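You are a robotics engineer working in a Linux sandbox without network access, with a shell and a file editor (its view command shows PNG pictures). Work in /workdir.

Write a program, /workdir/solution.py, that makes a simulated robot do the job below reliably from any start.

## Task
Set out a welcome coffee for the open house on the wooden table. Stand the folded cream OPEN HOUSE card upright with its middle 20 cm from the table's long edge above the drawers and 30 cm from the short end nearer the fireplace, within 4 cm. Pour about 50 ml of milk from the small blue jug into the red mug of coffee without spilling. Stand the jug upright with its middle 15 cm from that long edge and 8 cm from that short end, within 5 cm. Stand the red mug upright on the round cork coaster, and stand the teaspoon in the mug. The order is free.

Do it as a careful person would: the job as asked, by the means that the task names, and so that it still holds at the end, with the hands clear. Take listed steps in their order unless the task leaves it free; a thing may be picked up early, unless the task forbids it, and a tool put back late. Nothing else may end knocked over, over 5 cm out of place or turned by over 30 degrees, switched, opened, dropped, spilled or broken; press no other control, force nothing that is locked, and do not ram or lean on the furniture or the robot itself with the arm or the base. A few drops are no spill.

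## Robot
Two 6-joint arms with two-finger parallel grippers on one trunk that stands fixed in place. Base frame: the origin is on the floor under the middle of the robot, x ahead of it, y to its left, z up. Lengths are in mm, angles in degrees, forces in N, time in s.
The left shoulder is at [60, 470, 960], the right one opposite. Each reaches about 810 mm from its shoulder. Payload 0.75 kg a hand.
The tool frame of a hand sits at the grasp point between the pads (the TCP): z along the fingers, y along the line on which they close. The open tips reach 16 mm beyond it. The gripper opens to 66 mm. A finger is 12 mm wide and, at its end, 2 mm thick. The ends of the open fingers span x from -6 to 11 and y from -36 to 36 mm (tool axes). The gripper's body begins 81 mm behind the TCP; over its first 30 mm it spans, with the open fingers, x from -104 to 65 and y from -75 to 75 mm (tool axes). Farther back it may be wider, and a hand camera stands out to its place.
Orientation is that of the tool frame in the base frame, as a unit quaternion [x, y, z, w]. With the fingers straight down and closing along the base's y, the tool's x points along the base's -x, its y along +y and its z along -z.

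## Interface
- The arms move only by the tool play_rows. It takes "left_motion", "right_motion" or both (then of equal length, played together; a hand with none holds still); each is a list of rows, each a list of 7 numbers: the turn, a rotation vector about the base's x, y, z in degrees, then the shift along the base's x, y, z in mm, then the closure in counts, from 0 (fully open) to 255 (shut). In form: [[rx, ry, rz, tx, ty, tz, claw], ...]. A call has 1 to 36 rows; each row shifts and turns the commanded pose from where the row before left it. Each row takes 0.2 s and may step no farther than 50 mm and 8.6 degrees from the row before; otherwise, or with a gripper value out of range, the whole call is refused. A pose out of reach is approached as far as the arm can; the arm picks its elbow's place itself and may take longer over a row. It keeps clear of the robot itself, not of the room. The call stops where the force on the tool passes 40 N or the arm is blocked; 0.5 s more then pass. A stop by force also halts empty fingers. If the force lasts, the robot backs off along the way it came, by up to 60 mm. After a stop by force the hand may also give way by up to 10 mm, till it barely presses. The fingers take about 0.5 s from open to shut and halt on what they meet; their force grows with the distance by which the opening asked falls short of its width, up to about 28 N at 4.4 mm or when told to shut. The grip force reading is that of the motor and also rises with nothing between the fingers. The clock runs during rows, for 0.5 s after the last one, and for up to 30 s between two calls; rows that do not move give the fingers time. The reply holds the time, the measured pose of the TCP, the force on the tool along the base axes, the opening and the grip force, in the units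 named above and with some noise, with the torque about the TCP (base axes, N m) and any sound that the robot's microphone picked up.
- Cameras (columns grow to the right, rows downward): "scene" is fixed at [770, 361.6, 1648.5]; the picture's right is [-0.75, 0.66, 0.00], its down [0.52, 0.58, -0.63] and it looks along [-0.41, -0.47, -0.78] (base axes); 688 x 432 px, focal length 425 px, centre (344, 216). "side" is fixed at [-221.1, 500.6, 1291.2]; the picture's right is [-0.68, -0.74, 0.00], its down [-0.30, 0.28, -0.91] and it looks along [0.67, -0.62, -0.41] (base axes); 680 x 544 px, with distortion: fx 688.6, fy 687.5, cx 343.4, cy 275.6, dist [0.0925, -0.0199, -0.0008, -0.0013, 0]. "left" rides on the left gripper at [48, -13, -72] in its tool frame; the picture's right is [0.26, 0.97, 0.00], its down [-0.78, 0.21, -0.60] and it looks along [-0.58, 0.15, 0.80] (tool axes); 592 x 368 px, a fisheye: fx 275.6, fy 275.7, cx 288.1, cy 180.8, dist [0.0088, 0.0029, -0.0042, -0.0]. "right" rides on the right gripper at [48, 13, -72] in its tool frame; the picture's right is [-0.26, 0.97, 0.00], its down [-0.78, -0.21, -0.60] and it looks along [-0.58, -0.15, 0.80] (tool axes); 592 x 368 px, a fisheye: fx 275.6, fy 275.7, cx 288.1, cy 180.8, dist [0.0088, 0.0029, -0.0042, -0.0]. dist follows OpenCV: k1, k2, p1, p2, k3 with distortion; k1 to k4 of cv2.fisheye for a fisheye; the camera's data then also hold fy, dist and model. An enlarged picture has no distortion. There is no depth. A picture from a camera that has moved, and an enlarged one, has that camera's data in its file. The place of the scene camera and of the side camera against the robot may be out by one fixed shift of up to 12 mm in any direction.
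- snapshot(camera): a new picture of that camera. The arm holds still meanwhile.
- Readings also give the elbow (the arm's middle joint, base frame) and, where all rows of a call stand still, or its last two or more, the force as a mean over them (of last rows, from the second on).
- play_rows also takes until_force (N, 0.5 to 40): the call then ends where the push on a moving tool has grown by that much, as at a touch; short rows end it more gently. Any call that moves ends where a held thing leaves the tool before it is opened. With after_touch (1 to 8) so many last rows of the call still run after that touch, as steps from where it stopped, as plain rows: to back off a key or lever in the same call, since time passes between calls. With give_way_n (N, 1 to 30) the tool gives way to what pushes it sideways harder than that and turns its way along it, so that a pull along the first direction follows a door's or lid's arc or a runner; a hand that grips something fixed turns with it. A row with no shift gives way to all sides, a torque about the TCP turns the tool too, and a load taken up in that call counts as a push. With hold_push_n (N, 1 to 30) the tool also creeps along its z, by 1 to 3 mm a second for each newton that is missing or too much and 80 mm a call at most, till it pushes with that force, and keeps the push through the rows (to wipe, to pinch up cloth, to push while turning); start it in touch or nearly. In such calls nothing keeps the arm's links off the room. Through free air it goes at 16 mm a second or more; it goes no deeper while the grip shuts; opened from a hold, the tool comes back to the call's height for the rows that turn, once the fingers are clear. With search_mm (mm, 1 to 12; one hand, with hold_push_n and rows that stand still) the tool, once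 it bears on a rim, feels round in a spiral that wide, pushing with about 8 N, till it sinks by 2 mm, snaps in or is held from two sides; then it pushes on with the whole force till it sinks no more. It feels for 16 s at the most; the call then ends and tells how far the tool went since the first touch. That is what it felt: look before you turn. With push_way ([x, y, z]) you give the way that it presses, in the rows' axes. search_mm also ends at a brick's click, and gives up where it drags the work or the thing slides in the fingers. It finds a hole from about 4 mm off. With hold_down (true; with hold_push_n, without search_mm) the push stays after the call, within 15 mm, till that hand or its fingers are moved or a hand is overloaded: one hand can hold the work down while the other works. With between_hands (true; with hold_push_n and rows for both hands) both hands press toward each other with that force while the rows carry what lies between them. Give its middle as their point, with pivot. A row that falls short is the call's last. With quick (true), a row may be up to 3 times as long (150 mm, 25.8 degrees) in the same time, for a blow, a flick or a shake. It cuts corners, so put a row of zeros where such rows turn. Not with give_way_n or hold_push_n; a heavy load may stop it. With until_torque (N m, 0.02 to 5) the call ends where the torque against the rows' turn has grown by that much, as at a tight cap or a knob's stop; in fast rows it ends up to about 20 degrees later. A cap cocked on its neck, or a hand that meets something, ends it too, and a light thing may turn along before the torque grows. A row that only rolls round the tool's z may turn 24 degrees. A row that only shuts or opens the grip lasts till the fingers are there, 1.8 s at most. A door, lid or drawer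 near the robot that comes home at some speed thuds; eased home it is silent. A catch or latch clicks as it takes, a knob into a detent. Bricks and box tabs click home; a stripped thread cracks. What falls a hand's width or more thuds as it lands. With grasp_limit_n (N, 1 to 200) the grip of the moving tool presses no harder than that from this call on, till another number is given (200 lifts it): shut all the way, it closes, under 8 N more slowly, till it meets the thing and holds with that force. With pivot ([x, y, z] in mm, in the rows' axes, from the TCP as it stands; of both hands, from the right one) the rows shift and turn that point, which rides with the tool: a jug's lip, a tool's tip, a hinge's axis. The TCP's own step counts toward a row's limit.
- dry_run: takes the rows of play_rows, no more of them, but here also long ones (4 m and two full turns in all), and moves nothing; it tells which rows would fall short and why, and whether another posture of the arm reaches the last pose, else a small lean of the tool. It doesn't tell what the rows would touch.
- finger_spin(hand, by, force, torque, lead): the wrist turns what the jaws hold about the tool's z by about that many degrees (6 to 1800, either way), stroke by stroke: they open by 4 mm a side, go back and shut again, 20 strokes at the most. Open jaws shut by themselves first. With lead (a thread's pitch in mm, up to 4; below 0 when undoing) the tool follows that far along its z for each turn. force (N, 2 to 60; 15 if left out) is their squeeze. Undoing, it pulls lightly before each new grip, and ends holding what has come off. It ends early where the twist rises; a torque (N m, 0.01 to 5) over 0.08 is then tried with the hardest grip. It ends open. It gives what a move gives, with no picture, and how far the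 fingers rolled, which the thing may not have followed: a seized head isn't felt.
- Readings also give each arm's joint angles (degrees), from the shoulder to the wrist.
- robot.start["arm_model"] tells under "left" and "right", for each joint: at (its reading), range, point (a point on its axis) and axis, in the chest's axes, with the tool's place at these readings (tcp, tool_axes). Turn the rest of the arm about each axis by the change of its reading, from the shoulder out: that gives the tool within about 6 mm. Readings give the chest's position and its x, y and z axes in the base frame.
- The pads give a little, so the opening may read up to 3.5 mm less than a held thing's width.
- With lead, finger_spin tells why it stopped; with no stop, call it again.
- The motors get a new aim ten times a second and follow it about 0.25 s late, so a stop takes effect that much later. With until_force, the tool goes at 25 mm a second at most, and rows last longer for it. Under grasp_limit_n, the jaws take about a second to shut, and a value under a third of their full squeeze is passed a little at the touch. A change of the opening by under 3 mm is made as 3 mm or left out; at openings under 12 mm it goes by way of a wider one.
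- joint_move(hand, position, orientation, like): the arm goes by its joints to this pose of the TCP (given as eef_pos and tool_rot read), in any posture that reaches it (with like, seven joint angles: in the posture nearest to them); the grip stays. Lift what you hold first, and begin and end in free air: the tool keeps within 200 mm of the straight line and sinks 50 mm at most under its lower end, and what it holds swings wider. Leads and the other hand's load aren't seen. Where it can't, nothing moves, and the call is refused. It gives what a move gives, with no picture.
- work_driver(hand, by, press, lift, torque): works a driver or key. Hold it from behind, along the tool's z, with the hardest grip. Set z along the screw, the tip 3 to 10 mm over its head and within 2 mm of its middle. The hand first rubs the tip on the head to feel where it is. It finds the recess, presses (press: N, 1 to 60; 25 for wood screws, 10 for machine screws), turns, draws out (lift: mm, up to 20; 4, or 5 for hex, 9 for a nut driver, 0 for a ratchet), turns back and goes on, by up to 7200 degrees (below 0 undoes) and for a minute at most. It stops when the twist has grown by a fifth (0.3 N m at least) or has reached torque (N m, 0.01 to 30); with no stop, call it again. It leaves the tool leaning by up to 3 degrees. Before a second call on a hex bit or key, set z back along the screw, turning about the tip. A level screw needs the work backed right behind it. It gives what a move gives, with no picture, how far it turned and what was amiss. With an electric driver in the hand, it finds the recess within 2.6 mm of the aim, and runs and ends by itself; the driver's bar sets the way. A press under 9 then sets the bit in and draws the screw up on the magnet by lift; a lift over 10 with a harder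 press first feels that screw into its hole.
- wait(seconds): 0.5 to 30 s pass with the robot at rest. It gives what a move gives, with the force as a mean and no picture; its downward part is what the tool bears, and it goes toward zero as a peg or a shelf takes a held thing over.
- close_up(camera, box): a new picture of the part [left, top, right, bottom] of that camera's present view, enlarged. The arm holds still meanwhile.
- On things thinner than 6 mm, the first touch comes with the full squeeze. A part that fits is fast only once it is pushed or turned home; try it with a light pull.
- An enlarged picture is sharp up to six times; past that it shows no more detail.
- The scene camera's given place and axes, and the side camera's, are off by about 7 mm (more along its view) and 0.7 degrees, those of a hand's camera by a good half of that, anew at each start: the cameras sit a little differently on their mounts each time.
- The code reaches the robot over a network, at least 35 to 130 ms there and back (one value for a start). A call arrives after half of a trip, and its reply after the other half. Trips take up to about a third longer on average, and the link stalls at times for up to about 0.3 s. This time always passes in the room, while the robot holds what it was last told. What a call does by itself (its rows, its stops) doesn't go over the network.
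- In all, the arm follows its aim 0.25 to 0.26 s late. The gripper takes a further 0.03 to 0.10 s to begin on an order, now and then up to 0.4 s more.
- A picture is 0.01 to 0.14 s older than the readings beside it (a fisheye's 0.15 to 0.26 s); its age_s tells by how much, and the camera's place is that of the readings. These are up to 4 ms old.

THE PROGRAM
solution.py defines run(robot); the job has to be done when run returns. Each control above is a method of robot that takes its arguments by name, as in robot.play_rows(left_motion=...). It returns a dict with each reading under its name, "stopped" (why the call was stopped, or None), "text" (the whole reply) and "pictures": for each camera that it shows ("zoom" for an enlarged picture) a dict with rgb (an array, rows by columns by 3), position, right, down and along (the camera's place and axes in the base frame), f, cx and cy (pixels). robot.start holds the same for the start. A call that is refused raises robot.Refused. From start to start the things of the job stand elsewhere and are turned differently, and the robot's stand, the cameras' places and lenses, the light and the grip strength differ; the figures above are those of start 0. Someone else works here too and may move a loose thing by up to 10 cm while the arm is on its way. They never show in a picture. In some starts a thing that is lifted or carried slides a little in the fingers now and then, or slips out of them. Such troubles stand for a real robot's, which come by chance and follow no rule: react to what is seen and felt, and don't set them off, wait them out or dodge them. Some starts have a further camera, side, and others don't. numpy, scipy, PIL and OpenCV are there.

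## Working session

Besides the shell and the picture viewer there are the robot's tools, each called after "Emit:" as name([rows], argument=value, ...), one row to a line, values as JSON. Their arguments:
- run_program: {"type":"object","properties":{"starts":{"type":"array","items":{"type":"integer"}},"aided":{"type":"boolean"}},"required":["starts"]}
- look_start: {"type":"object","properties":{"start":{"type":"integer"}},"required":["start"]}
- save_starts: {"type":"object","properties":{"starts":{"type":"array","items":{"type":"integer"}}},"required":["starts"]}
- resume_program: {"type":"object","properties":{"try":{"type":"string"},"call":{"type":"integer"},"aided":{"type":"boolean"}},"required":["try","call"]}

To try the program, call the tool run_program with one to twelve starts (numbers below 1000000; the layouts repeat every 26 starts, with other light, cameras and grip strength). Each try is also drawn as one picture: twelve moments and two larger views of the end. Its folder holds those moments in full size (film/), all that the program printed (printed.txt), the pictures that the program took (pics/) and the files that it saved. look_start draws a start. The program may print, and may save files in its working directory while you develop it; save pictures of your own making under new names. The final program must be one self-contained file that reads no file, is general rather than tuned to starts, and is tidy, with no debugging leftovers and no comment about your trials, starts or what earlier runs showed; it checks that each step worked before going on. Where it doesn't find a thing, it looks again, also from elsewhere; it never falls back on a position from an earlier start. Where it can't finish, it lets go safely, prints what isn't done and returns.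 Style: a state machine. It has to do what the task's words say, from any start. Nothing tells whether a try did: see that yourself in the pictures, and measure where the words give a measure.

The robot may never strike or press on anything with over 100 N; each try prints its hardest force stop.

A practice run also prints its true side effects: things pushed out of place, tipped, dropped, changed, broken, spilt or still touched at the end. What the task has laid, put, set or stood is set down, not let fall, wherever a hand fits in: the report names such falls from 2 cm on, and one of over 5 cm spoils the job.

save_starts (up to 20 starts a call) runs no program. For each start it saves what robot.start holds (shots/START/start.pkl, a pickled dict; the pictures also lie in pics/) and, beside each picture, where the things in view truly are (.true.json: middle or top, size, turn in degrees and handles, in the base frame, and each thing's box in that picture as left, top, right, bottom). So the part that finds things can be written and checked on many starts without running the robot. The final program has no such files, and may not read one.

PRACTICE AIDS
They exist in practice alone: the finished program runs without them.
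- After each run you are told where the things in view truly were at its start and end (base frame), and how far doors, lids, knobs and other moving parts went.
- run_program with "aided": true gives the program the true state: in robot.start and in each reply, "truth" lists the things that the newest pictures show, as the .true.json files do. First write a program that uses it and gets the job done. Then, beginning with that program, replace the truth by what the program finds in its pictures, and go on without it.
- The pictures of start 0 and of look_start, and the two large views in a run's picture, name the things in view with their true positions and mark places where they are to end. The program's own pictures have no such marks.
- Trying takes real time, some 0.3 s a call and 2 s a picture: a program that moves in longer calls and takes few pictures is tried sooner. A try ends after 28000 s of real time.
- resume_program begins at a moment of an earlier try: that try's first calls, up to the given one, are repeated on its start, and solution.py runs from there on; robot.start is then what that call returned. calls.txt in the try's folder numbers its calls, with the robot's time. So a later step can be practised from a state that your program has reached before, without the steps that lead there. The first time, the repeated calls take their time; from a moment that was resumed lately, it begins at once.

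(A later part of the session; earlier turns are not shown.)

```bash
cd /workdir && cat src/60_plan*.py src/65_grips*.py
```

```text
# ----------------------------------------------------------------------------
# Planning: clearances, ways through the air and places to look from.
# ----------------------------------------------------------------------------

HOVER, LIFT = 60.0, 20.0
# Distances from other things that must be kept, and that are ample: as a rule, and for fine work.
MARGINS, FINE_MARGINS = (6, 22), (3, 11)


def shortfall(value, least, enough):
    """A cost that is zero for a value that is enough, and forbids one under the least."""
    return np.where(value < least, np.inf, (np.maximum(enough - value, 0) / (enough - least)) ** 2)


def cheapest(options, refine, limit):
    """The best (cost, result) that `refine` makes of (lower bound, option) pairs, of which it tries only a few."""
    best = np.inf, None
    for k, (bound, option) in enumerate(sorted(options, key=first)):
        if bound >= best[0] - 0.03 or k >= (limit if best[1] else 5 * limit):
            break
        best = min(best, refine(option), key=first)
    return best


def clearance(points, obstacles):
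    """The least distance of the points from the things."""
    least = 99.0
    for thing in obstacles:
        local = apply(inv(thing.T), points)
        near = local[((local - thing.shape.middle) ** 2).sum(-1) < (thing.shape.extent + 70) ** 2]
        if len(near):
            least = min(least, thing.shape.gap(near).min())
    return least


def hand_clearance(room, poses, opening, ignore=()):
    """The least distance of the hand in these poses from the things, the trunk and the table."""
    palm = np.vstack([apply(T, PALM_POINTS) for T in poses])
    points = np.vstack([palm] + [apply(T, finger_points(round(opening))) for T in poses])
    obstacles = [t for t in room.things.values() if t not in ignore] + [room.slab]
    return min(clearance(points, obstacles), palm[:, 2].min() - TABLE_Z - 10)


def swept(arm, path):
    """Points of the space that an arm takes up along a joint path."""
    return np.vstack([arm.kinematics.skeleton(q) for q in path])


def arm_clearance(arm, q, points):
    """About how far an arm in a posture is from the other one, which is given by points."""
    return cdist(arm.kinematics.skeleton(q), points).min() - 80


def path_clearance(room, arm, path, opening, load, hold, touching=()):
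    """The least distance from anything else along a joint path. `load` are the things that ride along, and
    `hold` is the pose in the room against which the hand holds them."""
    hands = [arm.tool(q) for q in path]
    gap = min(hand_clearance(room, hands, opening, load), arm_clearance(arm.other, arm.other.q, swept(arm, path[::2])))
    if load:
        cloud = apply(inv(hold), np.vstack([t.cloud for t in load]))
        others = [t for t in room.things.values() if t not in load and t not in touching] + [room.slab]
        gap = min(gap, clearance(np.vstack([apply(T, cloud) for T in hands]), others))
    return gap


def joint_line(a, b, spacing=3.0):
    return np.linspace(a, b, int(np.abs(b - a).max() / spacing) + 2)


def travel(room, arm, goal):
    """Take a hand that holds nothing that could spill through the air to a posture."""
    start, load = arm.q, room.riding_on(arm.hand)
    if np.isnan(goal).any():
        raise Trouble(f"the {arm.name} arm cannot reach its aim")
    lowest = np.vstack([finger_points(round(arm.opening))] + [apply(inv(arm.hand.T), t.cloud) for t in load])

    def room_on(path):
        height = min(apply(arm.tool(q), lowest)[:, 2].min() for q in path) - TABLE_Z
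        return min(height, path_clearance(room, arm, path, arm.opening, load, arm.hand.T))

    ways, at_start = [], room_on([start]) - 2
    enough = min(35, at_start, room_on([goal]) - 2)
    for up, down in sorted(itertools.product((0, 8, 18, 30), repeat=2), key=sum):
        corners = [start, start - [0, up, 0, 0, 0, 0], goal - [0, down, 0, 0, 0, 0], goal]
        path = np.vstack([joint_line(a, b) for a, b in zip(corners, corners[1:])])
        ways.append((room_on(path), path))
        if ways[-1][0] >= enough:
            break
    gap, path = max(ways, key=first)
    if gap < min(3, at_start):
        raise Trouble(f"the {arm.name} arm finds no free way")
    arm.follow(path, 200)


def rest_posture(room, arm):
    """A posture beside the table in which the arm hides least from the fixed cameras."""
    places = [t.at for t in room.things.values()] + [room.middle]
    spots = np.vstack([at + square_grid(60, 30) + 40 * UP for at in places])

    def hidden(q):
        cost = 0.002 * abs(q[0] + 10)
        for name, weight in zip(room.fixed, (1.0, 0.5)):
            lens = Picture(room.lenses[name], room.cameras[name])
            lens.hide(arm.kinematics.bodies(arm.tool(q), q, FULL_OPENING))
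            cost += weight * (1 - lens.read(lens.free, lens.project(spots)).mean())
        return cost

    return min((np.array([waist, shoulder, elbow, 0, 180 - shoulder - elbow, 0.0])
                for waist in (-34, -10, 12) for shoulder, elbow in ((-10, 92), (-32, 112))), key=hidden)


def viewpoints(arm, target, leeway, step=30):
    """Postures well over the table from which the hand's camera looks at a point, and the camera's places."""
    turns = np.array([pose(tool_axes(rot(tilt * heading(toward)) @ -UP, heading(roll))) for tilt, toward, roll
                      in itertools.product((5, 20, 35, 50), range(0, 360, step), range(0, 360, 30))])
    sight = unit([-0.4, 0, 0.9])
    hands = np.concatenate([shifted(turns @ pose(None, -distance * sight - arm.camera.local[:3, 3]), target)
                            for distance in (290, 340, 400, 470, 550, 650)])
    lowest = (hands[:, 2, :3] @ np.vstack([PALM_POINTS, [0, 0, 16]]).T).min(1) + hands[:, 2, 3]
    postures = arm.solve(hands)
    good = (arm.kinematics.leeway(postures) > leeway) & (lowest > TABLE_Z + 180) & (np.abs(postures[:, 3]) < 60)
    return postures[good], (hands[good] @ arm.camera.local)[:, :3, 3]


def unlike_views(arm, target, count):
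    """A few near viewpoints that differ as much as can be."""
    postures, eyes = viewpoints(arm, target, 20)
    if not len(postures):
        return []
    distances = np.linalg.norm(eyes - target, axis=1)
    postures = postures[distances < np.sort(distances)[:80].max() + 1]
    chosen = [arm.q]
    while len(chosen) <= count:
        gaps = np.linalg.norm((postures[:, None] - chosen) * [2, 2, 2, 1.5, 1.5, 0.6], axis=-1)
        chosen.append(postures[gaps[:, 0].argmin() if len(chosen) == 1 else gaps[:, 1:].min(1).argmax()])
    return sorted(chosen[1:], key=lambda q: q[5])


def wall_in_sight(mug_at, eye, screens):
    """The share of the mug's far wall, at the height of the drink, that is seen from a place past convex screens."""
    wall = np.array([MUG_BORE * heading(bearing(eye - mug_at) + a) + 64 * UP for a in range(116, 245, 8)])
    sight = eye - mug_at - wall
    seen = np.linalg.norm((wall + sight * (MUG.height - wall[:, 2:]) / sight[:, 2:])[:, :2], axis=1) < MUG_BORE - 3
    axes = tool_axes(mug_at - eye, UP)

    def flat(points):
        view = (points - eye) @ axes
        return (view[:, :2] / np.maximum(view[:, 2:], 1) * length(eye - mug_at)).astype(np.float32)

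    spots = flat(mug_at + wall).tolist()
    for screen in screens:
        hull = cv2.convexHull(flat(screen))
        seen &= [cv2.pointPolygonTest(hull, spot, True) < -3 for spot in spots]
    return seen.mean()


def lookout(room, arm, busy, screens, shunned):
    """The posture from which an arm best sees the level in the mug past `screens`, clear of the points `busy`
    that the other arm sweeps, and from another side than the bearings in `shunned`."""
    mug = room.things["mug"]
    options = []
    for q, eye in zip(*viewpoints(arm, mug.at + 80 * UP, 10, step=15)):
        coarse = length(eye - mug.at) / 400 / max(length(unit(eye - mug.at)[:2]), 0.1)
        tried = sum(abs(wrap(bearing(eye - mug.at) - side)) < 20 for side in shunned)
        options.append((0.3 * coarse + 3 * (1 - wall_in_sight(mug.at, eye, screens)) + tried + abs(q[3]) / 300, q))

    def refine(option):
        cost, q = option
        return cost + shortfall(arm_clearance(arm, q, busy), 20, 45), [q]

    _, found = cheapest([(cost, (cost, q)) for cost, q in options], refine, len(options))
    return found[0] if found else arm.q


def reach_cost(arm, hands):
    """Plans made before a grasp keep some leeway for the thing to shift in the fingers."""
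    return shortfall(arm.leeway(hands), 1.5 if arm.load else 3, 20)


def access_cost(arm, hands):
    """What it costs in nearness to the arm's limits to take or leave a thing with the hand in these poses."""
    return np.max([reach_cost(arm, T) for T in (hands, backed(hands, HOVER), shifted(hands, LIFT * UP))], axis=0)


def approach_cost(room, hand, grip, ignore):
    """What it costs in nearness to things for the open hand to come to a pose, or to leave it."""
    gap = hand_clearance(room, [backed(hand, d) for d in (0, 20, 40, HOVER)], grip.opening, ignore)
    return shortfall(gap, *grip.margins)


def sweep_cost(room, arm, thing, grip, poses, touching, margins=MARGINS):
    """What it costs in nearness to things and to the arm's limits to move a held thing through poses."""
    path = arm.straight([T @ grip.held for T in poses], leeway=1, spacing=20)
    if path is None:
        return np.inf
    gap = path_clearance(room, arm, path, grip.opening, room.riding_on(thing), thing.T @ grip.held, touching)
    return shortfall(gap, *margins) + shortfall(arm.kinematics.leeway(path).min(), 1, 18)


def carry_way(room, arm, thing, grip, start, end):
    """The cheapest way for an upright thing, as low over the table as it can be: (cost, poses)."""
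    aside = np.cross(unit((end - start)[:3, 3] * [1, 1, 0]), UP)
    # A wide turn may have to go the long way round, for the wrist's sake.
    spins = (0, 180) if abs(wrap(yaw_of(end) - yaw_of(start))) > 60 else (0,)
    options = []

    def raised(T, height):
        return shifted(T, UP * max(0, TABLE_Z + height - apply(T, thing.shape.cloud)[:, 2].min()))

    for height in (LIFT, 35, 75, 120):
        a, b = raised(start, height), raised(end, height)
        for detour, spin in itertools.product((0, 45, -45, 90, -90, 140, -140), spins):
            middle = shifted(blend(a, b, 0.5) @ pose(rot_z(spin)), aside * detour)
            beyond = room.beyond_free_area(middle[:3, 3]) * (detour != 0)
            if beyond < 1.5 * height:
                cost = (height - LIFT) / 30 + abs(detour) / 250 + beyond / 100 + spin / 900
                options.append((cost, (cost, [a, middle, b] + [end] * int(b[2, 3] > end[2, 3] + 2))))

    def refine(option):
        cost, poses = option
        return cost + sweep_cost(room, arm, thing, grip, poses, [room.things.get("coaster")]), poses

    return cheapest(options, refine, len(options))


class Aim:
    """What is to be done with a held thing: a choice of moves, each a row of its poses with a cost. It is let go
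    after the move unless another aim follows. Without `level` it may take any way to the move's beginning."""

    def __init__(self, moves, costs, touching=(), margins=MARGINS, level=True, then=None):
        self.moves, self.costs = np.asarray(moves), np.asarray(costs, float)
        self.touching, self.margins, self.level, self.then = touching, margins, level, then

    def bounds(self, arm, held):
        """A lower bound on the cost of each move, for each of many poses of the hand on the thing."""
        hands = self.moves @ held[:, None, None]
        reach = reach_cost(arm, hands).max(-1)
        if self.then:
            return self.costs + reach + self.then.bounds(arm, held).min(1, keepdims=True)
        return self.costs + np.maximum(reach, reach_cost(arm, backed(hands[:, :, -1], HOVER)))

    def plan(self, room, arm, thing, grip, start, limit=8):
        """Choose a move and the way to it: (cost, (index of the move, way))."""
        costs = self.bounds(arm, grip.held[None])[0]
        if self.level:
            costs = costs + np.abs(wrap(yaw_of(self.moves[:, 0]) - yaw_of(start))) / 400

        def refine(k):
            move = self.moves[k]
            cost, way = costs[k] + sweep_cost(room, arm, thing, grip, move, self.touching, self.margins), None
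            if cost < np.inf and self.then:
                counted = self.then.bounds(arm, grip.held[None]).min()
                cost += self.then.plan(room, arm, thing, grip, move[0], 2)[0] - counted
            elif cost < np.inf:
                cost += approach_cost(room, move[-1] @ grip.held, grip, room.riding_on(thing))
            if cost < np.inf and self.level:
                extra, way = carry_way(room, arm, thing, grip, start, move[0])
                cost += extra
            return cost, (k, way)

        return cheapest(zip(costs, itertools.count()), refine, limit)


def plan_pick(room, thing, grips, aim, limit=8):
    """Choose an arm and a grip that also suit the aim: (cost, (arm, grip, index of the move, way))."""
    options = []
    for arm in room.arms:
        costs = access_cost(arm, thing.T @ np.array([grip.T for grip in grips]))
        for grip, cost in zip(grips, costs):
            if cost < np.inf:
                cost += grip.cost + approach_cost(room, thing.T @ grip.T, grip, [thing])
            if cost < np.inf:
                options.append((cost + aim.bounds(arm, grip.held[None]).min(), (cost, arm, grip)))

    def refine(option):
        cost, arm, grip = option
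        extra, choice = aim.plan(room, arm, thing, grip, thing.T @ grip.T @ inv(grip.held), 3)
        return cost + extra, choice and (arm, grip, *choice)

    return cheapest(options, refine, limit)


def prospects(room, poses, grips, aim):
    """A lower bound on the cost of picking a thing up in each of the poses and going on to the aim."""
    hands, held = np.array([grip.T for grip in grips]), np.array([grip.held for grip in grips])
    own = np.array([grip.cost for grip in grips])
    costs = [access_cost(arm, poses[:, None] @ hands) + own + aim.bounds(arm, held).min(1) for arm in room.arms]
    return np.min(costs, axis=(0, 2))


# ----------------------------------------------------------------------------
# Where the things are held, and the moves that are made with them.
# ----------------------------------------------------------------------------

# The hand's pose in the thing's frame as it closes and once it holds, the opening before the grasp,
# the range of openings that hold, the limit of the squeeze, a cost, and the margins to other things.
Grip = collections.namedtuple("Grip", "T held opening widths force cost margins", defaults=[MARGINS])
FINGER_TIPS = np.array([3.2, 0, 16])


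def tips_apart(A, B):
    """How far the finger tips are apart in two poses of the hand."""
    return length(apply(A, FINGER_TIPS) - apply(B, FINGER_TIPS))


def pinch(point, slant, side, at=FINGER_TIPS):
    """The hand closing along y and leaning toward x, with the spot `at` of its fingers on a point."""
    R = tool_axes(rot_y(slant) @ -UP, np.array([side, 0.0, 0]))
    return pose(R, point - R @ at)


def rim_grips(radius, height, turns, slants, sag):
    """One finger inside a vessel and one outside, at these bearings from its handle. Once it is lifted,
    the vessel's far side sinks by the angle `sag`."""
    grips = []
    for turn, slant, side in itertools.product(turns, slants, (1, -1)):
        tips = pose(rot_z(turn + 90)) @ pose(None, [0, -radius, height])
        hand = pinch([-0.18 * slant, 0, 0], slant, side)
        grips.append(Grip(tips @ hand, tips @ pose(rot_x(sag)) @ hand, 26, (2, 9), 200, abs(slant) / 80))
    return grips


def mug_grips(level):
    return rim_grips(37, max(74, level + 7), range(50, 311, 20), (0, 15, -15, 30, -30), 1.6)


def jug_grips():
    return rim_grips(28.3, 74, (40, -40), (0, 10, -10, 20, -20), -2.8)


def card_grips():
    """Gently, over the ridge. A hand that comes a little from the side tips the card into line with itself."""
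    def hand(slant, roll, side):
        return pose(rot_x(roll), [0, 0, 37]) @ pinch([0, 0, -3], slant, side)

    grips = []
    for slant, roll, side in itertools.product((0, 15, -15, 28, -28, 40, -40, 50, -50), (0, 10, -10, 20, -20), (1, -1)):
        cost = (slant / 70) ** 2 + abs(roll) / 20
        grips.append(Grip(hand(slant, roll, side), hand(slant, roll / 5, side), 40, (3, 30), 7, cost))
    return grips


def spoon_grips():
    """With the tips down on the table, best near the end of the handle. Where room is short they open less."""
    grips = []
    for x, slant, side in itertools.product((98, 106, 88, 72, 55), (34, 28, 20, 10, 0), (1, -1)):
        T = pinch([x, 0, 0], slant, side, (8.1 if side > 0 else -1.7, 0, 16))
        cost = abs(slant - 20) / 60 + abs(x - 98) / 25
        grips.append(Grip(T, T, 23, (2.5, 13), 200, cost, FINE_MARGINS))
        grips.append(Grip(T, T, 15, (2.5, 13), 200, cost + 0.5, (1.5, 11)))
    return grips


def setting(room, name, poses, costs, support=None):
    """The aim of standing a thing in one of the poses, which cost more the nearer they are to other things."""
    thing = room.things[name]
    others = [t for t in room.things.values() if t is not support and not t.rides_on(thing)]
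    clouds = np.vstack([t.cloud for t in others] + [np.zeros((1, 3))])
    trials = [Thing(SHAPES[name], T) for T in poses]
    gaps = np.array([min(clearance(trial.cloud, others), clearance(clouds, [trial])) for trial in trials])
    moves = [[shifted(T, LIFT * UP), T] for T in poses]
    return Aim(moves, costs + shortfall(gaps, *MARGINS), touching=list(room.things.values()), level=name != "spoon")


def dipping(room):
    """The aim of lowering the spoon through the middle of the mug's mouth, best leaning toward the mug's handle."""
    mug, moves, costs = room.things["mug"], [], []
    for turn, slope in itertools.product(range(0, 360, 10), (26, 16)):
        centred = mug.T @ spoon_in_mug(turn, slope, 0)
        moves.append([shifted(centred, 112 * UP), shifted(centred, 55 * UP), mug.T @ spoon_in_mug(turn, slope, 24)])
        costs.append(abs(wrap(turn)) / 200 + (26 - slope) / 20)
    return Aim(moves, costs, touching=[mug], margins=FINE_MARGINS, level=False)


SIDES, TILTS = np.arange(0, 360, 10), (0, 15, 30, 45, 60, 75, 88)


def tilted_jug(mug_at, side, tilt):
    """The jug's pose when it is tilted over a mug, coming from the bearing `side`."""
    R = rot_z(side) @ rot_y(-tilt)
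    out = np.interp(tilt, (0, 15, 30, 60), (54, 35, 19, 17))
    above = np.interp(tilt, (0, 15, 30, 45, 60), (24, 32, 38, 20, 15))
    return pose(R, mug_at + out * heading(side) + (MUG.height + above) * UP - R @ JUG_LIP)


def beside_cost(turns):
    """What it costs to bring the jug to a side of the mug that is so many degrees from its handle or the spoon."""
    return 4 * shortfall(np.abs(wrap(turns)), -1, 110)


def pouring(mug_at, costs, then):
    """The aim of tilting the jug over the mug from one of the sides."""
    moves = [[tilted_jug(mug_at, side, tilt) for tilt in TILTS] for side in SIDES]
    return Aim(moves, costs, margins=FINE_MARGINS, then=then)


def pouring_screens(arm, jug, held, mug):
    """The convex bodies that may hide the inside of the mug while the jug is in this pose."""
    body = apply(jug, JUG.body[0].points[::2, ::3].reshape(-1, 3))
    return [body[body[:, 2] > mug.at[2] + MUG.height - 5]] + arm.kinematics.bodies(jug @ held, arm.solve(jug @ held), 4)
```

```bash
cd /workdir && cat src/90_job.py
```

```text
# ----------------------------------------------------------------------------
# The job: a state machine. Each state is a method that returns the next one.
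# ----------------------------------------------------------------------------

# Goals: how far from the long edge and the short end; how far off a thing may be put, and be found afterwards.
Goal = collections.namedtuple("Goal", "measures leeway tolerance")
GOALS = {"card": Goal((200, 300), 22, 32), "jug": Goal((150, 80), 26, 38)}
# The point of a thing that counts as its middle; that of the jug lies a little toward its handle.
MIDDLES = {"card": (0, 0, 0), "jug": (9, 0, 0)}

MILK_ML = 50.0
ML_PER_MM = math.pi * MUG_BORE ** 2 / 1000
ML_PER_DEGREE = 4.0
# Tilts of the jug: up to which nothing runs out, and at which it is empty.
DRY_TILT, LAST_TILT = 35.0, 100.0

# The things in their best order, with what has to be found for each.
NEEDS = {"spoon": {"spoon", "mug"}, "card": {"card"}, "mug": {"mug", "coaster"}, "jug": {"jug", "mug"}}
MOST_TRIES = 7
# A plan that costs less than this is taken without looking for another.
EASY = 1.6


class Errand:
    """One thing being moved. `aim` makes its aim from where things are now."""

    def __init__(self, name, thing, aim, arm, grip, move, way):
        self.name, self.thing, self.aim, self.arm, self.grip = name, thing, aim, arm, grip
        self.move, self.way = move, way
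        self.replans = self.setbacks = self.width = 0

    @property
    def hold(self):
        """The hand's pose in the frame of the held thing."""
        return inv(self.thing.local)


class Milk:
    """How far the pouring has got. `gauged` is the steepest tilt that the known level accounts for."""

    def __init__(self):
        self.first_level = self.level = self.mug_at = self.side = self.hold = None
        self.tilt, self.steepest, self.gauged = 0.0, DRY_TILT, DRY_TILT
        self.lookouts = []

    @property
    def poured(self):
        return 0.0 if self.level is None else (self.level - self.first_level) * ML_PER_MM

    @property
    def enough(self):
        return self.poured > MILK_ML - 6


class Job:
    def __init__(self, robot):
        self.link = Link(robot)
        self.room = Room(self.link)
        self.errand, self.milk = None, Milk()
        self.tries, self.looks = collections.Counter(), collections.Counter()
        self.rest_postures, self.views, self.misses = {}, [], collections.defaultdict(list)
        self.checked = False

    def run(self):
        state = self.survey
        while state:
            try:
                state = state()
            except Trouble as trouble:
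                print(f"{state.__name__}: {trouble}")
                state = self.recover

    # What is done, and what is aimed at.

    def done(self, name):
        things = self.room.things
        if not NEEDS[name] <= things.keys() - self.room.missing or self.room.corner is None:
            return False
        thing = things[name]
        if name == "spoon":
            return thing.parent is things["mug"]
        if name == "mug":
            return length((thing.at - things["coaster"].at)[:2]) < 12
        off = length(self.room.measures(apply(thing.T, MIDDLES[name])) - GOALS[name].measures)
        return off < GOALS[name].tolerance and lean(thing.T) < 2 and (name == "card" or self.milk.enough)

    def grips(self, name):
        """The grips on a thing; they cost more for each miss with a like one."""
        kinds = {"spoon": spoon_grips, "card": card_grips, "jug": jug_grips,
                 "mug": functools.partial(mug_grips, self.milk.level or 0)}

        def misses(grip):
            return sum(miss.opening == grip.opening and tips_apart(miss.T, grip.T) < 12 for miss in self.misses[name])

        return [grip._replace(cost=grip.cost + 0.7 * misses(grip)) for grip in kinds[name]()]

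    def aim(self, name):
        if name == "spoon":
            return dipping(self.room)
        if name == "mug":
            return self.coaster_aim()
        if name == "card" or self.milk.enough or self.milk.steepest >= LAST_TILT:
            return self.goal_aim(name)
        mug = self.room.things["mug"]
        costs = self.side_costs(mug.T) / 4
        if self.errand and self.milk.side is not None:
            costs = costs + np.abs(wrap(SIDES - self.milk.side)) / 60
        return pouring(mug.at, costs, then=self.goal_aim("jug"))

    def goal_aim(self, name):
        goal, poses, costs = GOALS[name], [], []
        offsets = np.vstack([np.zeros(3), circle(goal.leeway / 2, 0, 4), circle(goal.leeway, 0, 8)])
        for offset, yaw in itertools.product(offsets, range(0, 360, 15)):
            poses.append(standing(self.room.spot(*goal.measures) + offset - rot_z(yaw) @ MIDDLES[name], yaw, TABLE_Z))
            costs.append(0.6 * (length(offset) / goal.leeway) ** 2)
        return setting(self.room, name, poses, costs)

    def side_costs(self, mug):
        """What it costs to pour from each side of a mug in this pose."""
        leaning = bearing(self.room.things["spoon"].local[:3, 0]) if self.done("spoon") else 0
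        beyond = self.room.beyond_free_area(np.array([tilted_jug(mug[:3, 3], side, 0)[:3, 3] for side in SIDES]))
        return beside_cost(SIDES - yaw_of(mug)) + beside_cost(SIDES - yaw_of(mug) - leaning) + beyond / 20

    def coaster_aim(self):
        """The mug goes on the coaster turned so that the jug can get at it and past it."""
        room, yaws = self.room, np.arange(0, 360, 15)
        coaster, jug = room.things["coaster"], room.things.get("jug")
        poses = [standing(coaster.at, yaw, TABLE_Z + Disc.height) for yaw in yaws]
        costs = beside_cost(yaws - bearing(room.spot(*GOALS["jug"].measures) - coaster.at)) / 8
        if jug and not self.milk.enough:
            pour = pouring(poses[0][:3, 3], 0 * SIDES, then=None)
            for k, T in enumerate(poses):
                pour.costs = self.side_costs(T)
                costs[k] += 3 * min(prospects(room, jug.T[None], jug_grips(), pour)[0], 3)
        return setting(room, "mug", poses, costs - costs.min(), support=coaster)

    def aside_aim(self, name, onward=False, clear_of=None):
        """Some free spot near by: one from which the thing can go on to its goal, or one away from another thing."""
        room = self.room
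        spots = [room.spot(u, v) for u, v in itertools.product(*(np.arange(55, end + 1, 35) for end in room.free_area))]
        poses = np.array([standing(spot, yaw, TABLE_Z) for spot in spots for yaw in range(0, 360, 30)])
        costs = np.linalg.norm(poses[:, :2, 3] - room.things[name].at[:2], axis=1) / 400
        if name == "spoon":
            costs = costs + room.beyond_free_area(np.array([apply(T, Spoon.end) for T in poses])) / 15
        if onward:
            costs = costs + prospects(room, poses, self.grips(name), self.aim(name))
        if clear_of is not None:
            costs = costs + 3 * shortfall(np.linalg.norm(poses[:, :2, 3] - clear_of[:2], axis=1), 110, 220)
        return setting(room, name, poses, costs)

    def plan(self, name, aim, **options):
        """The cheapest errand that takes a thing to an aim: (cost, errand)."""
        thing, aim = self.room.things[name], functools.partial(aim, name, **options)
        cost, choice = plan_pick(self.room, thing, self.grips(name), aim())
        return cost, choice and Errand(name, thing, aim, *choice)

    def after(self, errand):
        """Suppose an errand to be done."""
        aim = errand.aim()
        return self.room.supposing(errand.name, aim.then.moves[0, -1] if aim.then else aim.moves[errand.move, -1])

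    def plan_to_goal(self, name):
        """Take a thing to its goal, or to a stop from which that is easier: (cost of all stages, first errand)."""
        direct = self.plan(name, self.aim)
        if direct[0] < (np.inf if name == "spoon" else EASY):
            return direct
        cost, errand = self.plan(name, self.aside_aim, onward=True)
        if cost < direct[0]:
            with self.after(errand):
                cost += 0.3 + self.tries[name] + self.plan(name, self.aim)[0]
        return min(direct, (cost, errand), key=first)

    def next_errand(self, waiting):
        """Go on with the first waiting thing that can be moved. If that is hard, see whether it gets easier with
        another thing at its goal or set aside."""
        for name in waiting:
            best, at = self.plan_to_goal(name), self.room.things[name].at
            others = [other for other in ("mug", "jug", "card") if other != name and self.may_try(other)]
            helps = [(0.2, other, self.aim, {}) for other in others if other in waiting]
            away = {"onward": True, "clear_of": at}
            helps += [(1.0 + self.tries[other], other, self.aside_aim, away) for other in others]
            for extra, other, aim, options in helps:
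                if best[0] > EASY + extra:
                    cost, errand = self.plan(other, aim, **options)
                    if errand:
                        with self.after(errand):
                            cost = extra + max(0, cost - EASY) + self.plan_to_goal(name)[0]
                        best = min(best, (cost, errand), key=first)
            if best[0] < np.inf:
                return best[1]
        return None

    def may_try(self, name):
        return NEEDS[name] <= self.room.things.keys() and self.tries[name] < MOST_TRIES

    # Steps that several states share.

    def rest_arms(self):
        """Take the arms out of the way, the one that worked first."""
        for arm in sorted(self.link.arms, key=lambda arm: arm.hand.at[2]):
            if arm not in self.rest_postures:
                self.rest_postures[arm] = rest_posture(self.room, arm)
            if np.abs(arm.q - self.rest_postures[arm]).max() > 8:
                travel(self.room, arm, self.rest_postures[arm])

    def holds(self):
        """Whether the thing is in the fingers. One that has slipped down on the table may have its very top there."""
        arm, thing = self.errand.arm, self.errand.thing
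        low = apply(arm.hand.T, FINGER_TIPS)[2] < TABLE_Z + thing.shape.height + 10
        return arm.opening > (self.errand.width / 2 if low else EMPTY_OPENING)

    def watch(self):
        """Look at the held thing and all else, with the other hand too if it is posted by the mug."""
        arm = self.errand.arm
        self.room.observe([arm, arm.other] if self.milk.side is not None else [arm])
        if not self.holds():
            raise Trouble(f"the {self.errand.name} is no longer held")

    def has_slid(self):
        """Whether the held thing has slid so far in the fingers that it is worth taking hold of it anew."""
        errand = self.errand
        return errand.name != "spoon" and self.tries[errand.name] < 5 and tips_apart(errand.hold, errand.grip.held) > 9

    def place_below(self):
        """The pose in which the held thing would rest if it were set down where it is."""
        return self.room.resting_poses(self.errand.name, self.errand.thing.T)[-1]

    def has_room_below(self):
        room, errand, rest = self.room, self.errand, self.place_below()
        aim = setting(room, errand.name, [rest], [0], support=room.things.get("coaster"))
        cost, _ = aim.plan(room, errand.arm, errand.thing, errand.grip._replace(held=errand.hold), errand.thing.T)
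        return cost < np.inf and room.beyond_free_area(rest[:3, 3]) < 20

    def touch_down(self, end):
        """Press the held thing gently toward a pose until it is seen to be there."""
        errand = self.errand
        for press in (2, 4, 6):
            errand.arm.go([shifted(end, -press * UP) @ errand.hold], 15, learn=False)
            self.watch()
            if errand.thing.at[2] < end[2, 3] + 3:
                break

    def read_level(self):
        """Measure the level in the mug; False if it is not to be seen. While the jug is upright and casts no shade
        in the mug, the reading may overrule earlier ones that were too high."""
        milk, bounds = self.milk, (35, 78)
        if milk.level is not None:
            rise = 6 + 2 * (milk.steepest - milk.gauged) * ML_PER_DEGREE / ML_PER_MM
            bounds = (milk.level if milk.tilt else milk.first_level) - 1.5, milk.level + rise
        level = self.room.level(self.errand.arm.other, *bounds)
        if level is not None:
            milk.first_level, milk.level, milk.gauged = milk.first_level or level, level, milk.steepest
        return level is not None

    # The states.

    def survey(self):
        """Find the things, and learn where the hands and cameras truly are by looking at them from several sides."""
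        room, bulky = self.room, SHAPES.keys() - {"spoon"}
        room.search_table([room.masked("scene", room.lenses["scene"])], bulky)
        self.rest_arms()
        room.observe([])
        if room.missing & bulky:
            room.search_table([room.picture("scene")], room.missing & bulky)
            room.observe([])
        self.rest_postures.clear()
        for arm in self.link.arms:
            views, pictures = unlike_views(arm, room.middle + 20 * UP, 4), []
            for q in views[::-1]:
                travel(room, arm, q)
                pictures.append(room.picture(arm.name))
                if len(pictures) >= 3 and room.calibrate_mount(arm, pictures):
                    break
            for q in views:
                travel(room, arm, q)
                self.views.append(room.keep(room.observe([arm], doubt=10)[0]))
            self.rest_arms()
        for picture in self.views:
            room.register(picture)
        room.search_table(self.views + [room.picture(name) for name in room.fixed], SHAPES)
        return self.inspect

    def inspect(self):
        """With the hands out of the way, see where everything is."""
        self.errand = self.milk.side = None
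        self.rest_arms()
        self.room.observe([])
        return self.search if self.room.missing else self.choose

    def search(self):
        """Look for a missing thing from another side."""
        room = self.room
        name = min(room.missing)
        self.looks[name] += 1
        if self.looks[name] > 6:
            print(f"the {name} is not to be found")
            room.forget(name)
        else:
            where = room.things[name].at if name in room.things and self.looks[name] < 4 else room.middle
            self.look_from_elsewhere(where, self.looks[name])
            if name in room.missing:
                room.search_table([self.views[-1], room.picture("scene")], room.missing)
                self.look_from_elsewhere(where, self.looks[name])
        for found in self.looks.keys() & room.sighted:
            del self.looks[found]
        return self.search if room.missing else self.choose

    def look_from_elsewhere(self, where, turn):
        """Observe a place through the camera of the nearer arm, from one of several viewpoints."""
        arm = min(self.link.arms, key=lambda arm: length(arm.kinematics.shoulder - where))
        if np.abs(arm.other.q - self.rest_postures[arm.other]).max() > 8:
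            self.rest_arms()
        views = unlike_views(arm, where + 20 * UP, 4)
        if views:
            travel(self.room, arm, views[turn % len(views)])
        self.views.append(self.room.keep(self.room.observe([arm])[0]))

    def find_table(self):
        """Find the corner of the table from which the goals are measured."""
        room = self.room
        self.tries["table"] += 1
        if not room.things or self.tries["table"] > 3:
            print("the table's corner is not to be found")
            return self.finish
        pictures = self.views + [room.picture(name) for name in room.fixed]
        if not room.fix_corner(pictures, [goal.measures for goal in GOALS.values()]):
            for turn in range(3):
                self.look_from_elsewhere(room.middle + 90 * heading(120 * turn + 40 * self.tries["table"]), turn)
        return self.choose

    def choose(self):
        """Decide what to move next, and with which arm and grip."""
        room = self.room
        self.rest_arms()
        if room.corner is None:
            return self.find_table
        waiting = [name for name in NEEDS if self.may_try(name) and not self.done(name)]
        if not waiting:
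            return self.finish if self.checked else self.check
        self.errand, self.checked = self.next_errand(waiting), False
        if self.errand is None:
            print("no way is found to move the", " or the ".join(waiting))
            return self.finish
        self.tries[self.errand.name] += 1
        return self.post_lookout if self.errand.aim().then else self.approach

    def check(self):
        """Before ending, look from near by at the standing things that the fixed cameras have not confirmed."""
        self.checked = True
        self.room.missing |= self.room.things.keys() - self.room.sighted - {"coaster", "spoon"}
        return self.search if self.room.missing else self.choose

    def post_lookout(self):
        """Put the free hand where its camera sees into the mug all through the pouring, and read the level."""
        room, errand, milk = self.room, self.errand, self.milk
        arm, held, aim = errand.arm, errand.grip.held, errand.aim()
        tilts, milk.side = aim.moves[errand.move], SIDES[errand.move]
        _, (_, onward) = aim.then.plan(room, arm, errand.thing, errand.grip, tilts[0])
        hands = np.array([backed(errand.thing.T @ held, HOVER)] + [T @ held for T in (*errand.way, *tilts, *onward)])
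        screens = [cloud for T in tilts[4:6] for cloud in pouring_screens(arm, T, held, room.things["mug"])]
        busy = swept(arm, [arm.q, *arm.solve(hands)])
        travel(room, arm.other, lookout(room, arm.other, busy, screens, milk.lookouts))
        milk.lookouts.append(bearing(arm.other.camera.at - room.things["mug"].at))
        room.observe([arm.other])
        if not self.read_level():
            raise Trouble("the level in the mug is not to be seen")
        return self.approach

    def approach(self):
        """Bring the open fingers round the thing, looking again at each stage."""
        room, errand = self.room, self.errand
        arm, thing, grip = errand.arm, errand.thing, errand.grip
        layout, sighted = room.layout(), False
        watched = set(SHAPES) if self.tries[errand.name] < 4 else {errand.name}
        above = 4 * UP * (errand.name == "spoon")
        arm.set_fingers(grip.opening)
        travel(room, arm, arm.solve(backed(thing.T @ grip.T, HOVER)))
        for distance, speed in ((25, 60), (0, 30), (0, 15)):
            room.observe([arm])
            sighted |= errand.name in room.sighted
            if room.missing & watched or room.changed_since(layout, 14):
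                print("things are not where they were")
                return self.withdraw
            aim = shifted(backed(thing.T @ grip.T, distance), above)
            if length((aim - arm.hand.T)[:3, 3]) > 1.5:
                arm.go([aim], speed, within=1.2)
        if not sighted:
            raise Trouble(f"the {errand.name} is not seen between the fingers")
        return self.grasp

    def grasp(self):
        errand = self.errand
        arm, thing, grip = errand.arm, errand.thing, errand.grip
        if errand.name == "spoon":
            press = min(1.5 + self.tries["spoon"], 5)
            arm.go([shifted(thing.T @ grip.T, -press * UP)], 15, learn=False)
        arm.set_fingers(0, grip.force)
        if not grip.widths[0] <= arm.opening <= grip.widths[1]:
            self.misses[errand.name].append(grip)
            arm.set_fingers(grip.opening, grip.force)
            raise Trouble(f"the fingers missed the {errand.name}")
        thing.place(thing.T @ grip.T @ inv(grip.held), arm.hand)
        arm.load, errand.width = thing, arm.opening
        if errand.name == "spoon":
            thing.shape = HELD_SPOON
        return self.lift

    def lift(self):
        arm = self.errand.arm
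        arm.go([shifted(arm.hand.T, LIFT * UP)], 25, within=2)
        self.watch()
        return self.carry

    def carry(self):
        """Take the held thing to where its move begins; plan anew if it slips or something is moved meanwhile."""
        room, errand = self.room, self.errand
        if self.has_slid() and self.has_room_below():
            return self.put_down
        arm, thing, aim = errand.arm, errand.thing, errand.aim()
        errand.replans += 1
        _, choice = aim.plan(room, arm, thing, errand.grip._replace(held=errand.hold), thing.T)
        if choice is None or errand.replans > 8:
            raise Trouble(f"there is no way on for the {errand.name}")
        errand.move, way = choice
        layout = room.layout()
        for leg in (way[:2], way[2:]) if aim.level else [None]:
            if leg:
                arm.go([T @ errand.hold for T in leg], 60, within=2)
            else:
                rise = TABLE_Z + 70 - thing.cloud[:, 2].min()
                if rise > 0 and arm.leeway(shifted(arm.hand.T, rise * UP)) > 0:
                    arm.go([shifted(arm.hand.T, rise * UP)], 80)
                travel(room, arm, arm.solve(aim.moves[errand.move, 0] @ errand.hold))
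            self.watch()
            if room.changed_since(layout, 9) or self.has_slid() and self.has_room_below():
                return self.carry
        if aim.then:
            self.milk.mug_at, self.milk.side, self.milk.hold = room.things["mug"].at, SIDES[errand.move], errand.hold
            return self.pour
        return self.lower

    def pour(self):
        """Tilt the jug one step further, as far as the level in the mug allows, and let the milk run."""
        errand, milk = self.errand, self.milk
        if milk.tilt:
            tilt = milk.steepest + np.clip(0.65 * (MILK_ML - milk.poured) / ML_PER_DEGREE, 1, 5)
        else:
            tilt = max(DRY_TILT + 5, milk.steepest - 5)
        tilts = [t for t in TILTS if milk.tilt <= t < tilt] + [tilt]
        milk.tilt, milk.steepest = tilt, max(milk.steepest, tilt)
        errand.arm.go([tilted_jug(milk.mug_at, milk.side, t) @ errand.hold for t in tilts], 25, within=2)
        self.link.call("wait", seconds=2)
        self.watch()
        milk.steepest = max(milk.steepest, lean(errand.thing.T) - 1)
        if milk.steepest > milk.gauged:
            errand.replans = 0
            if not self.read_level():
                return self.straighten
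        mug_moved = length(self.room.things["mug"].at - milk.mug_at) > 7
        finished = milk.poured > MILK_ML - 2.5 or milk.steepest >= LAST_TILT
        return self.straighten if finished or mug_moved or self.has_slid() else self.pour

    def straighten(self):
        """Tilt the jug back, and see how much is in the mug."""
        errand, milk = self.errand, self.milk
        poses = [tilted_jug(milk.mug_at, milk.side, t) for t in TILTS[::-1] if t < milk.tilt]
        way = [T @ errand.hold for T in poses]
        if errand.arm.straight([errand.arm.hand.T, *way], leeway=0) is None:
            way = [T @ milk.hold for T in poses]
        errand.arm.go(way, 35, within=2)
        milk.tilt = 0.0
        self.watch()
        if not self.read_level() and not milk.enough:
            raise Trouble("the level in the mug is not to be seen")
        return self.carry

    def lower(self):
        """Lower the held thing until it rests."""
        errand = self.errand
        *above, end = errand.aim().moves[errand.move]
        errand.arm.go([above[0] @ errand.hold], 30, within=1.5)
        errand.arm.go([T @ errand.hold for T in (*above[1:], shifted(end, 6 * UP))], 45, within=1.5)
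        self.touch_down(end)
        return self.release

    def put_down(self):
        """Set a thing that hangs badly in the fingers down where it is."""
        print(f"the {self.errand.name} has slid in the fingers")
        self.touch_down(self.place_below())
        return self.release

    def release(self):
        """Open the fingers, and expect the thing right under where it was held."""
        room, errand = self.room, self.errand
        errand.arm.set_fingers(errand.grip.opening, errand.grip.force)
        errand.arm.load, self.milk.tilt = None, 0.0
        if self.is_spoon_over_mug():
            room.dip(bearing((inv(room.things["mug"].T) @ errand.thing.T)[:3, 0]))
        else:
            room.stand(errand.name, errand.thing.T)
        room.missing.add(errand.name)
        return self.withdraw

    def is_spoon_over_mug(self):
        if self.errand.name != "spoon":
            return False
        return length((apply(self.errand.thing.T, Spoon.tip) - self.room.things["mug"].at)[:2]) < MUG_BORE + 3

    def withdraw(self):
        """Draw the hand back along its fingers, and look at what it leaves."""
        arm = self.errand.arm
        for distance in (HOVER, HOVER / 2):
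            if arm.straight([arm.hand.T, backed(arm.hand.T, distance)], leeway=-3) is not None:
                arm.go([backed(arm.hand.T, distance)], 40)
                break
        self.room.observe([arm])
        return self.inspect

    def recover(self):
        """After trouble, try once more; then get the hand empty by the safest means that is left."""
        errand = self.errand
        if errand is None:
            self.tries["looking"] += 1
            return self.inspect if self.tries["looking"] < 4 else self.report
        errand.setbacks, errand.replans = errand.setbacks + 1, 0
        if errand.arm.load is None:
            return self.withdraw if errand.setbacks < 3 else self.inspect
        if errand.setbacks > 9:
            return self.report
        if not self.holds() or errand.setbacks > 7 or self.is_spoon_over_mug() and errand.thing.at[2] < TABLE_Z + 50:
            return self.release
        self.watch()
        if errand.thing.at[2] < self.place_below()[2, 3] + 3:
            return self.release
        if errand.setbacks > 1:
            errand.aim = functools.partial(self.aside_aim, errand.name)
        if errand.setbacks > 5:
            return self.sink
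        return self.straighten if self.milk.tilt else self.carry

    def sink(self):
        """The last resort with a held thing: straight down with it."""
        arm = self.errand.arm
        arm.go([shifted(arm.hand.T, (TABLE_Z - 1 - self.errand.thing.cloud[:, 2].min()) * UP)], 20, learn=False)
        return self.release

    def finish(self):
        self.errand = None
        self.rest_arms()
        return self.report

    def report(self):
        """Say what isn't done."""
        wants = {"card": "the card does not stand at its place", "mug": "the mug does not stand on the coaster",
                 "spoon": "the spoon does not stand in the mug", "jug": "the jug has not poured and gone to its place"}
        undone = [want for name, want in wants.items() if not self.done(name)]
        outcome = "Not done: " + "; ".join(undone) if undone else "The coffee is set out"
        print(f"{outcome} ({self.milk.poured:.0f} ml of milk poured)")


def run(robot):
    Job(robot).run()
```

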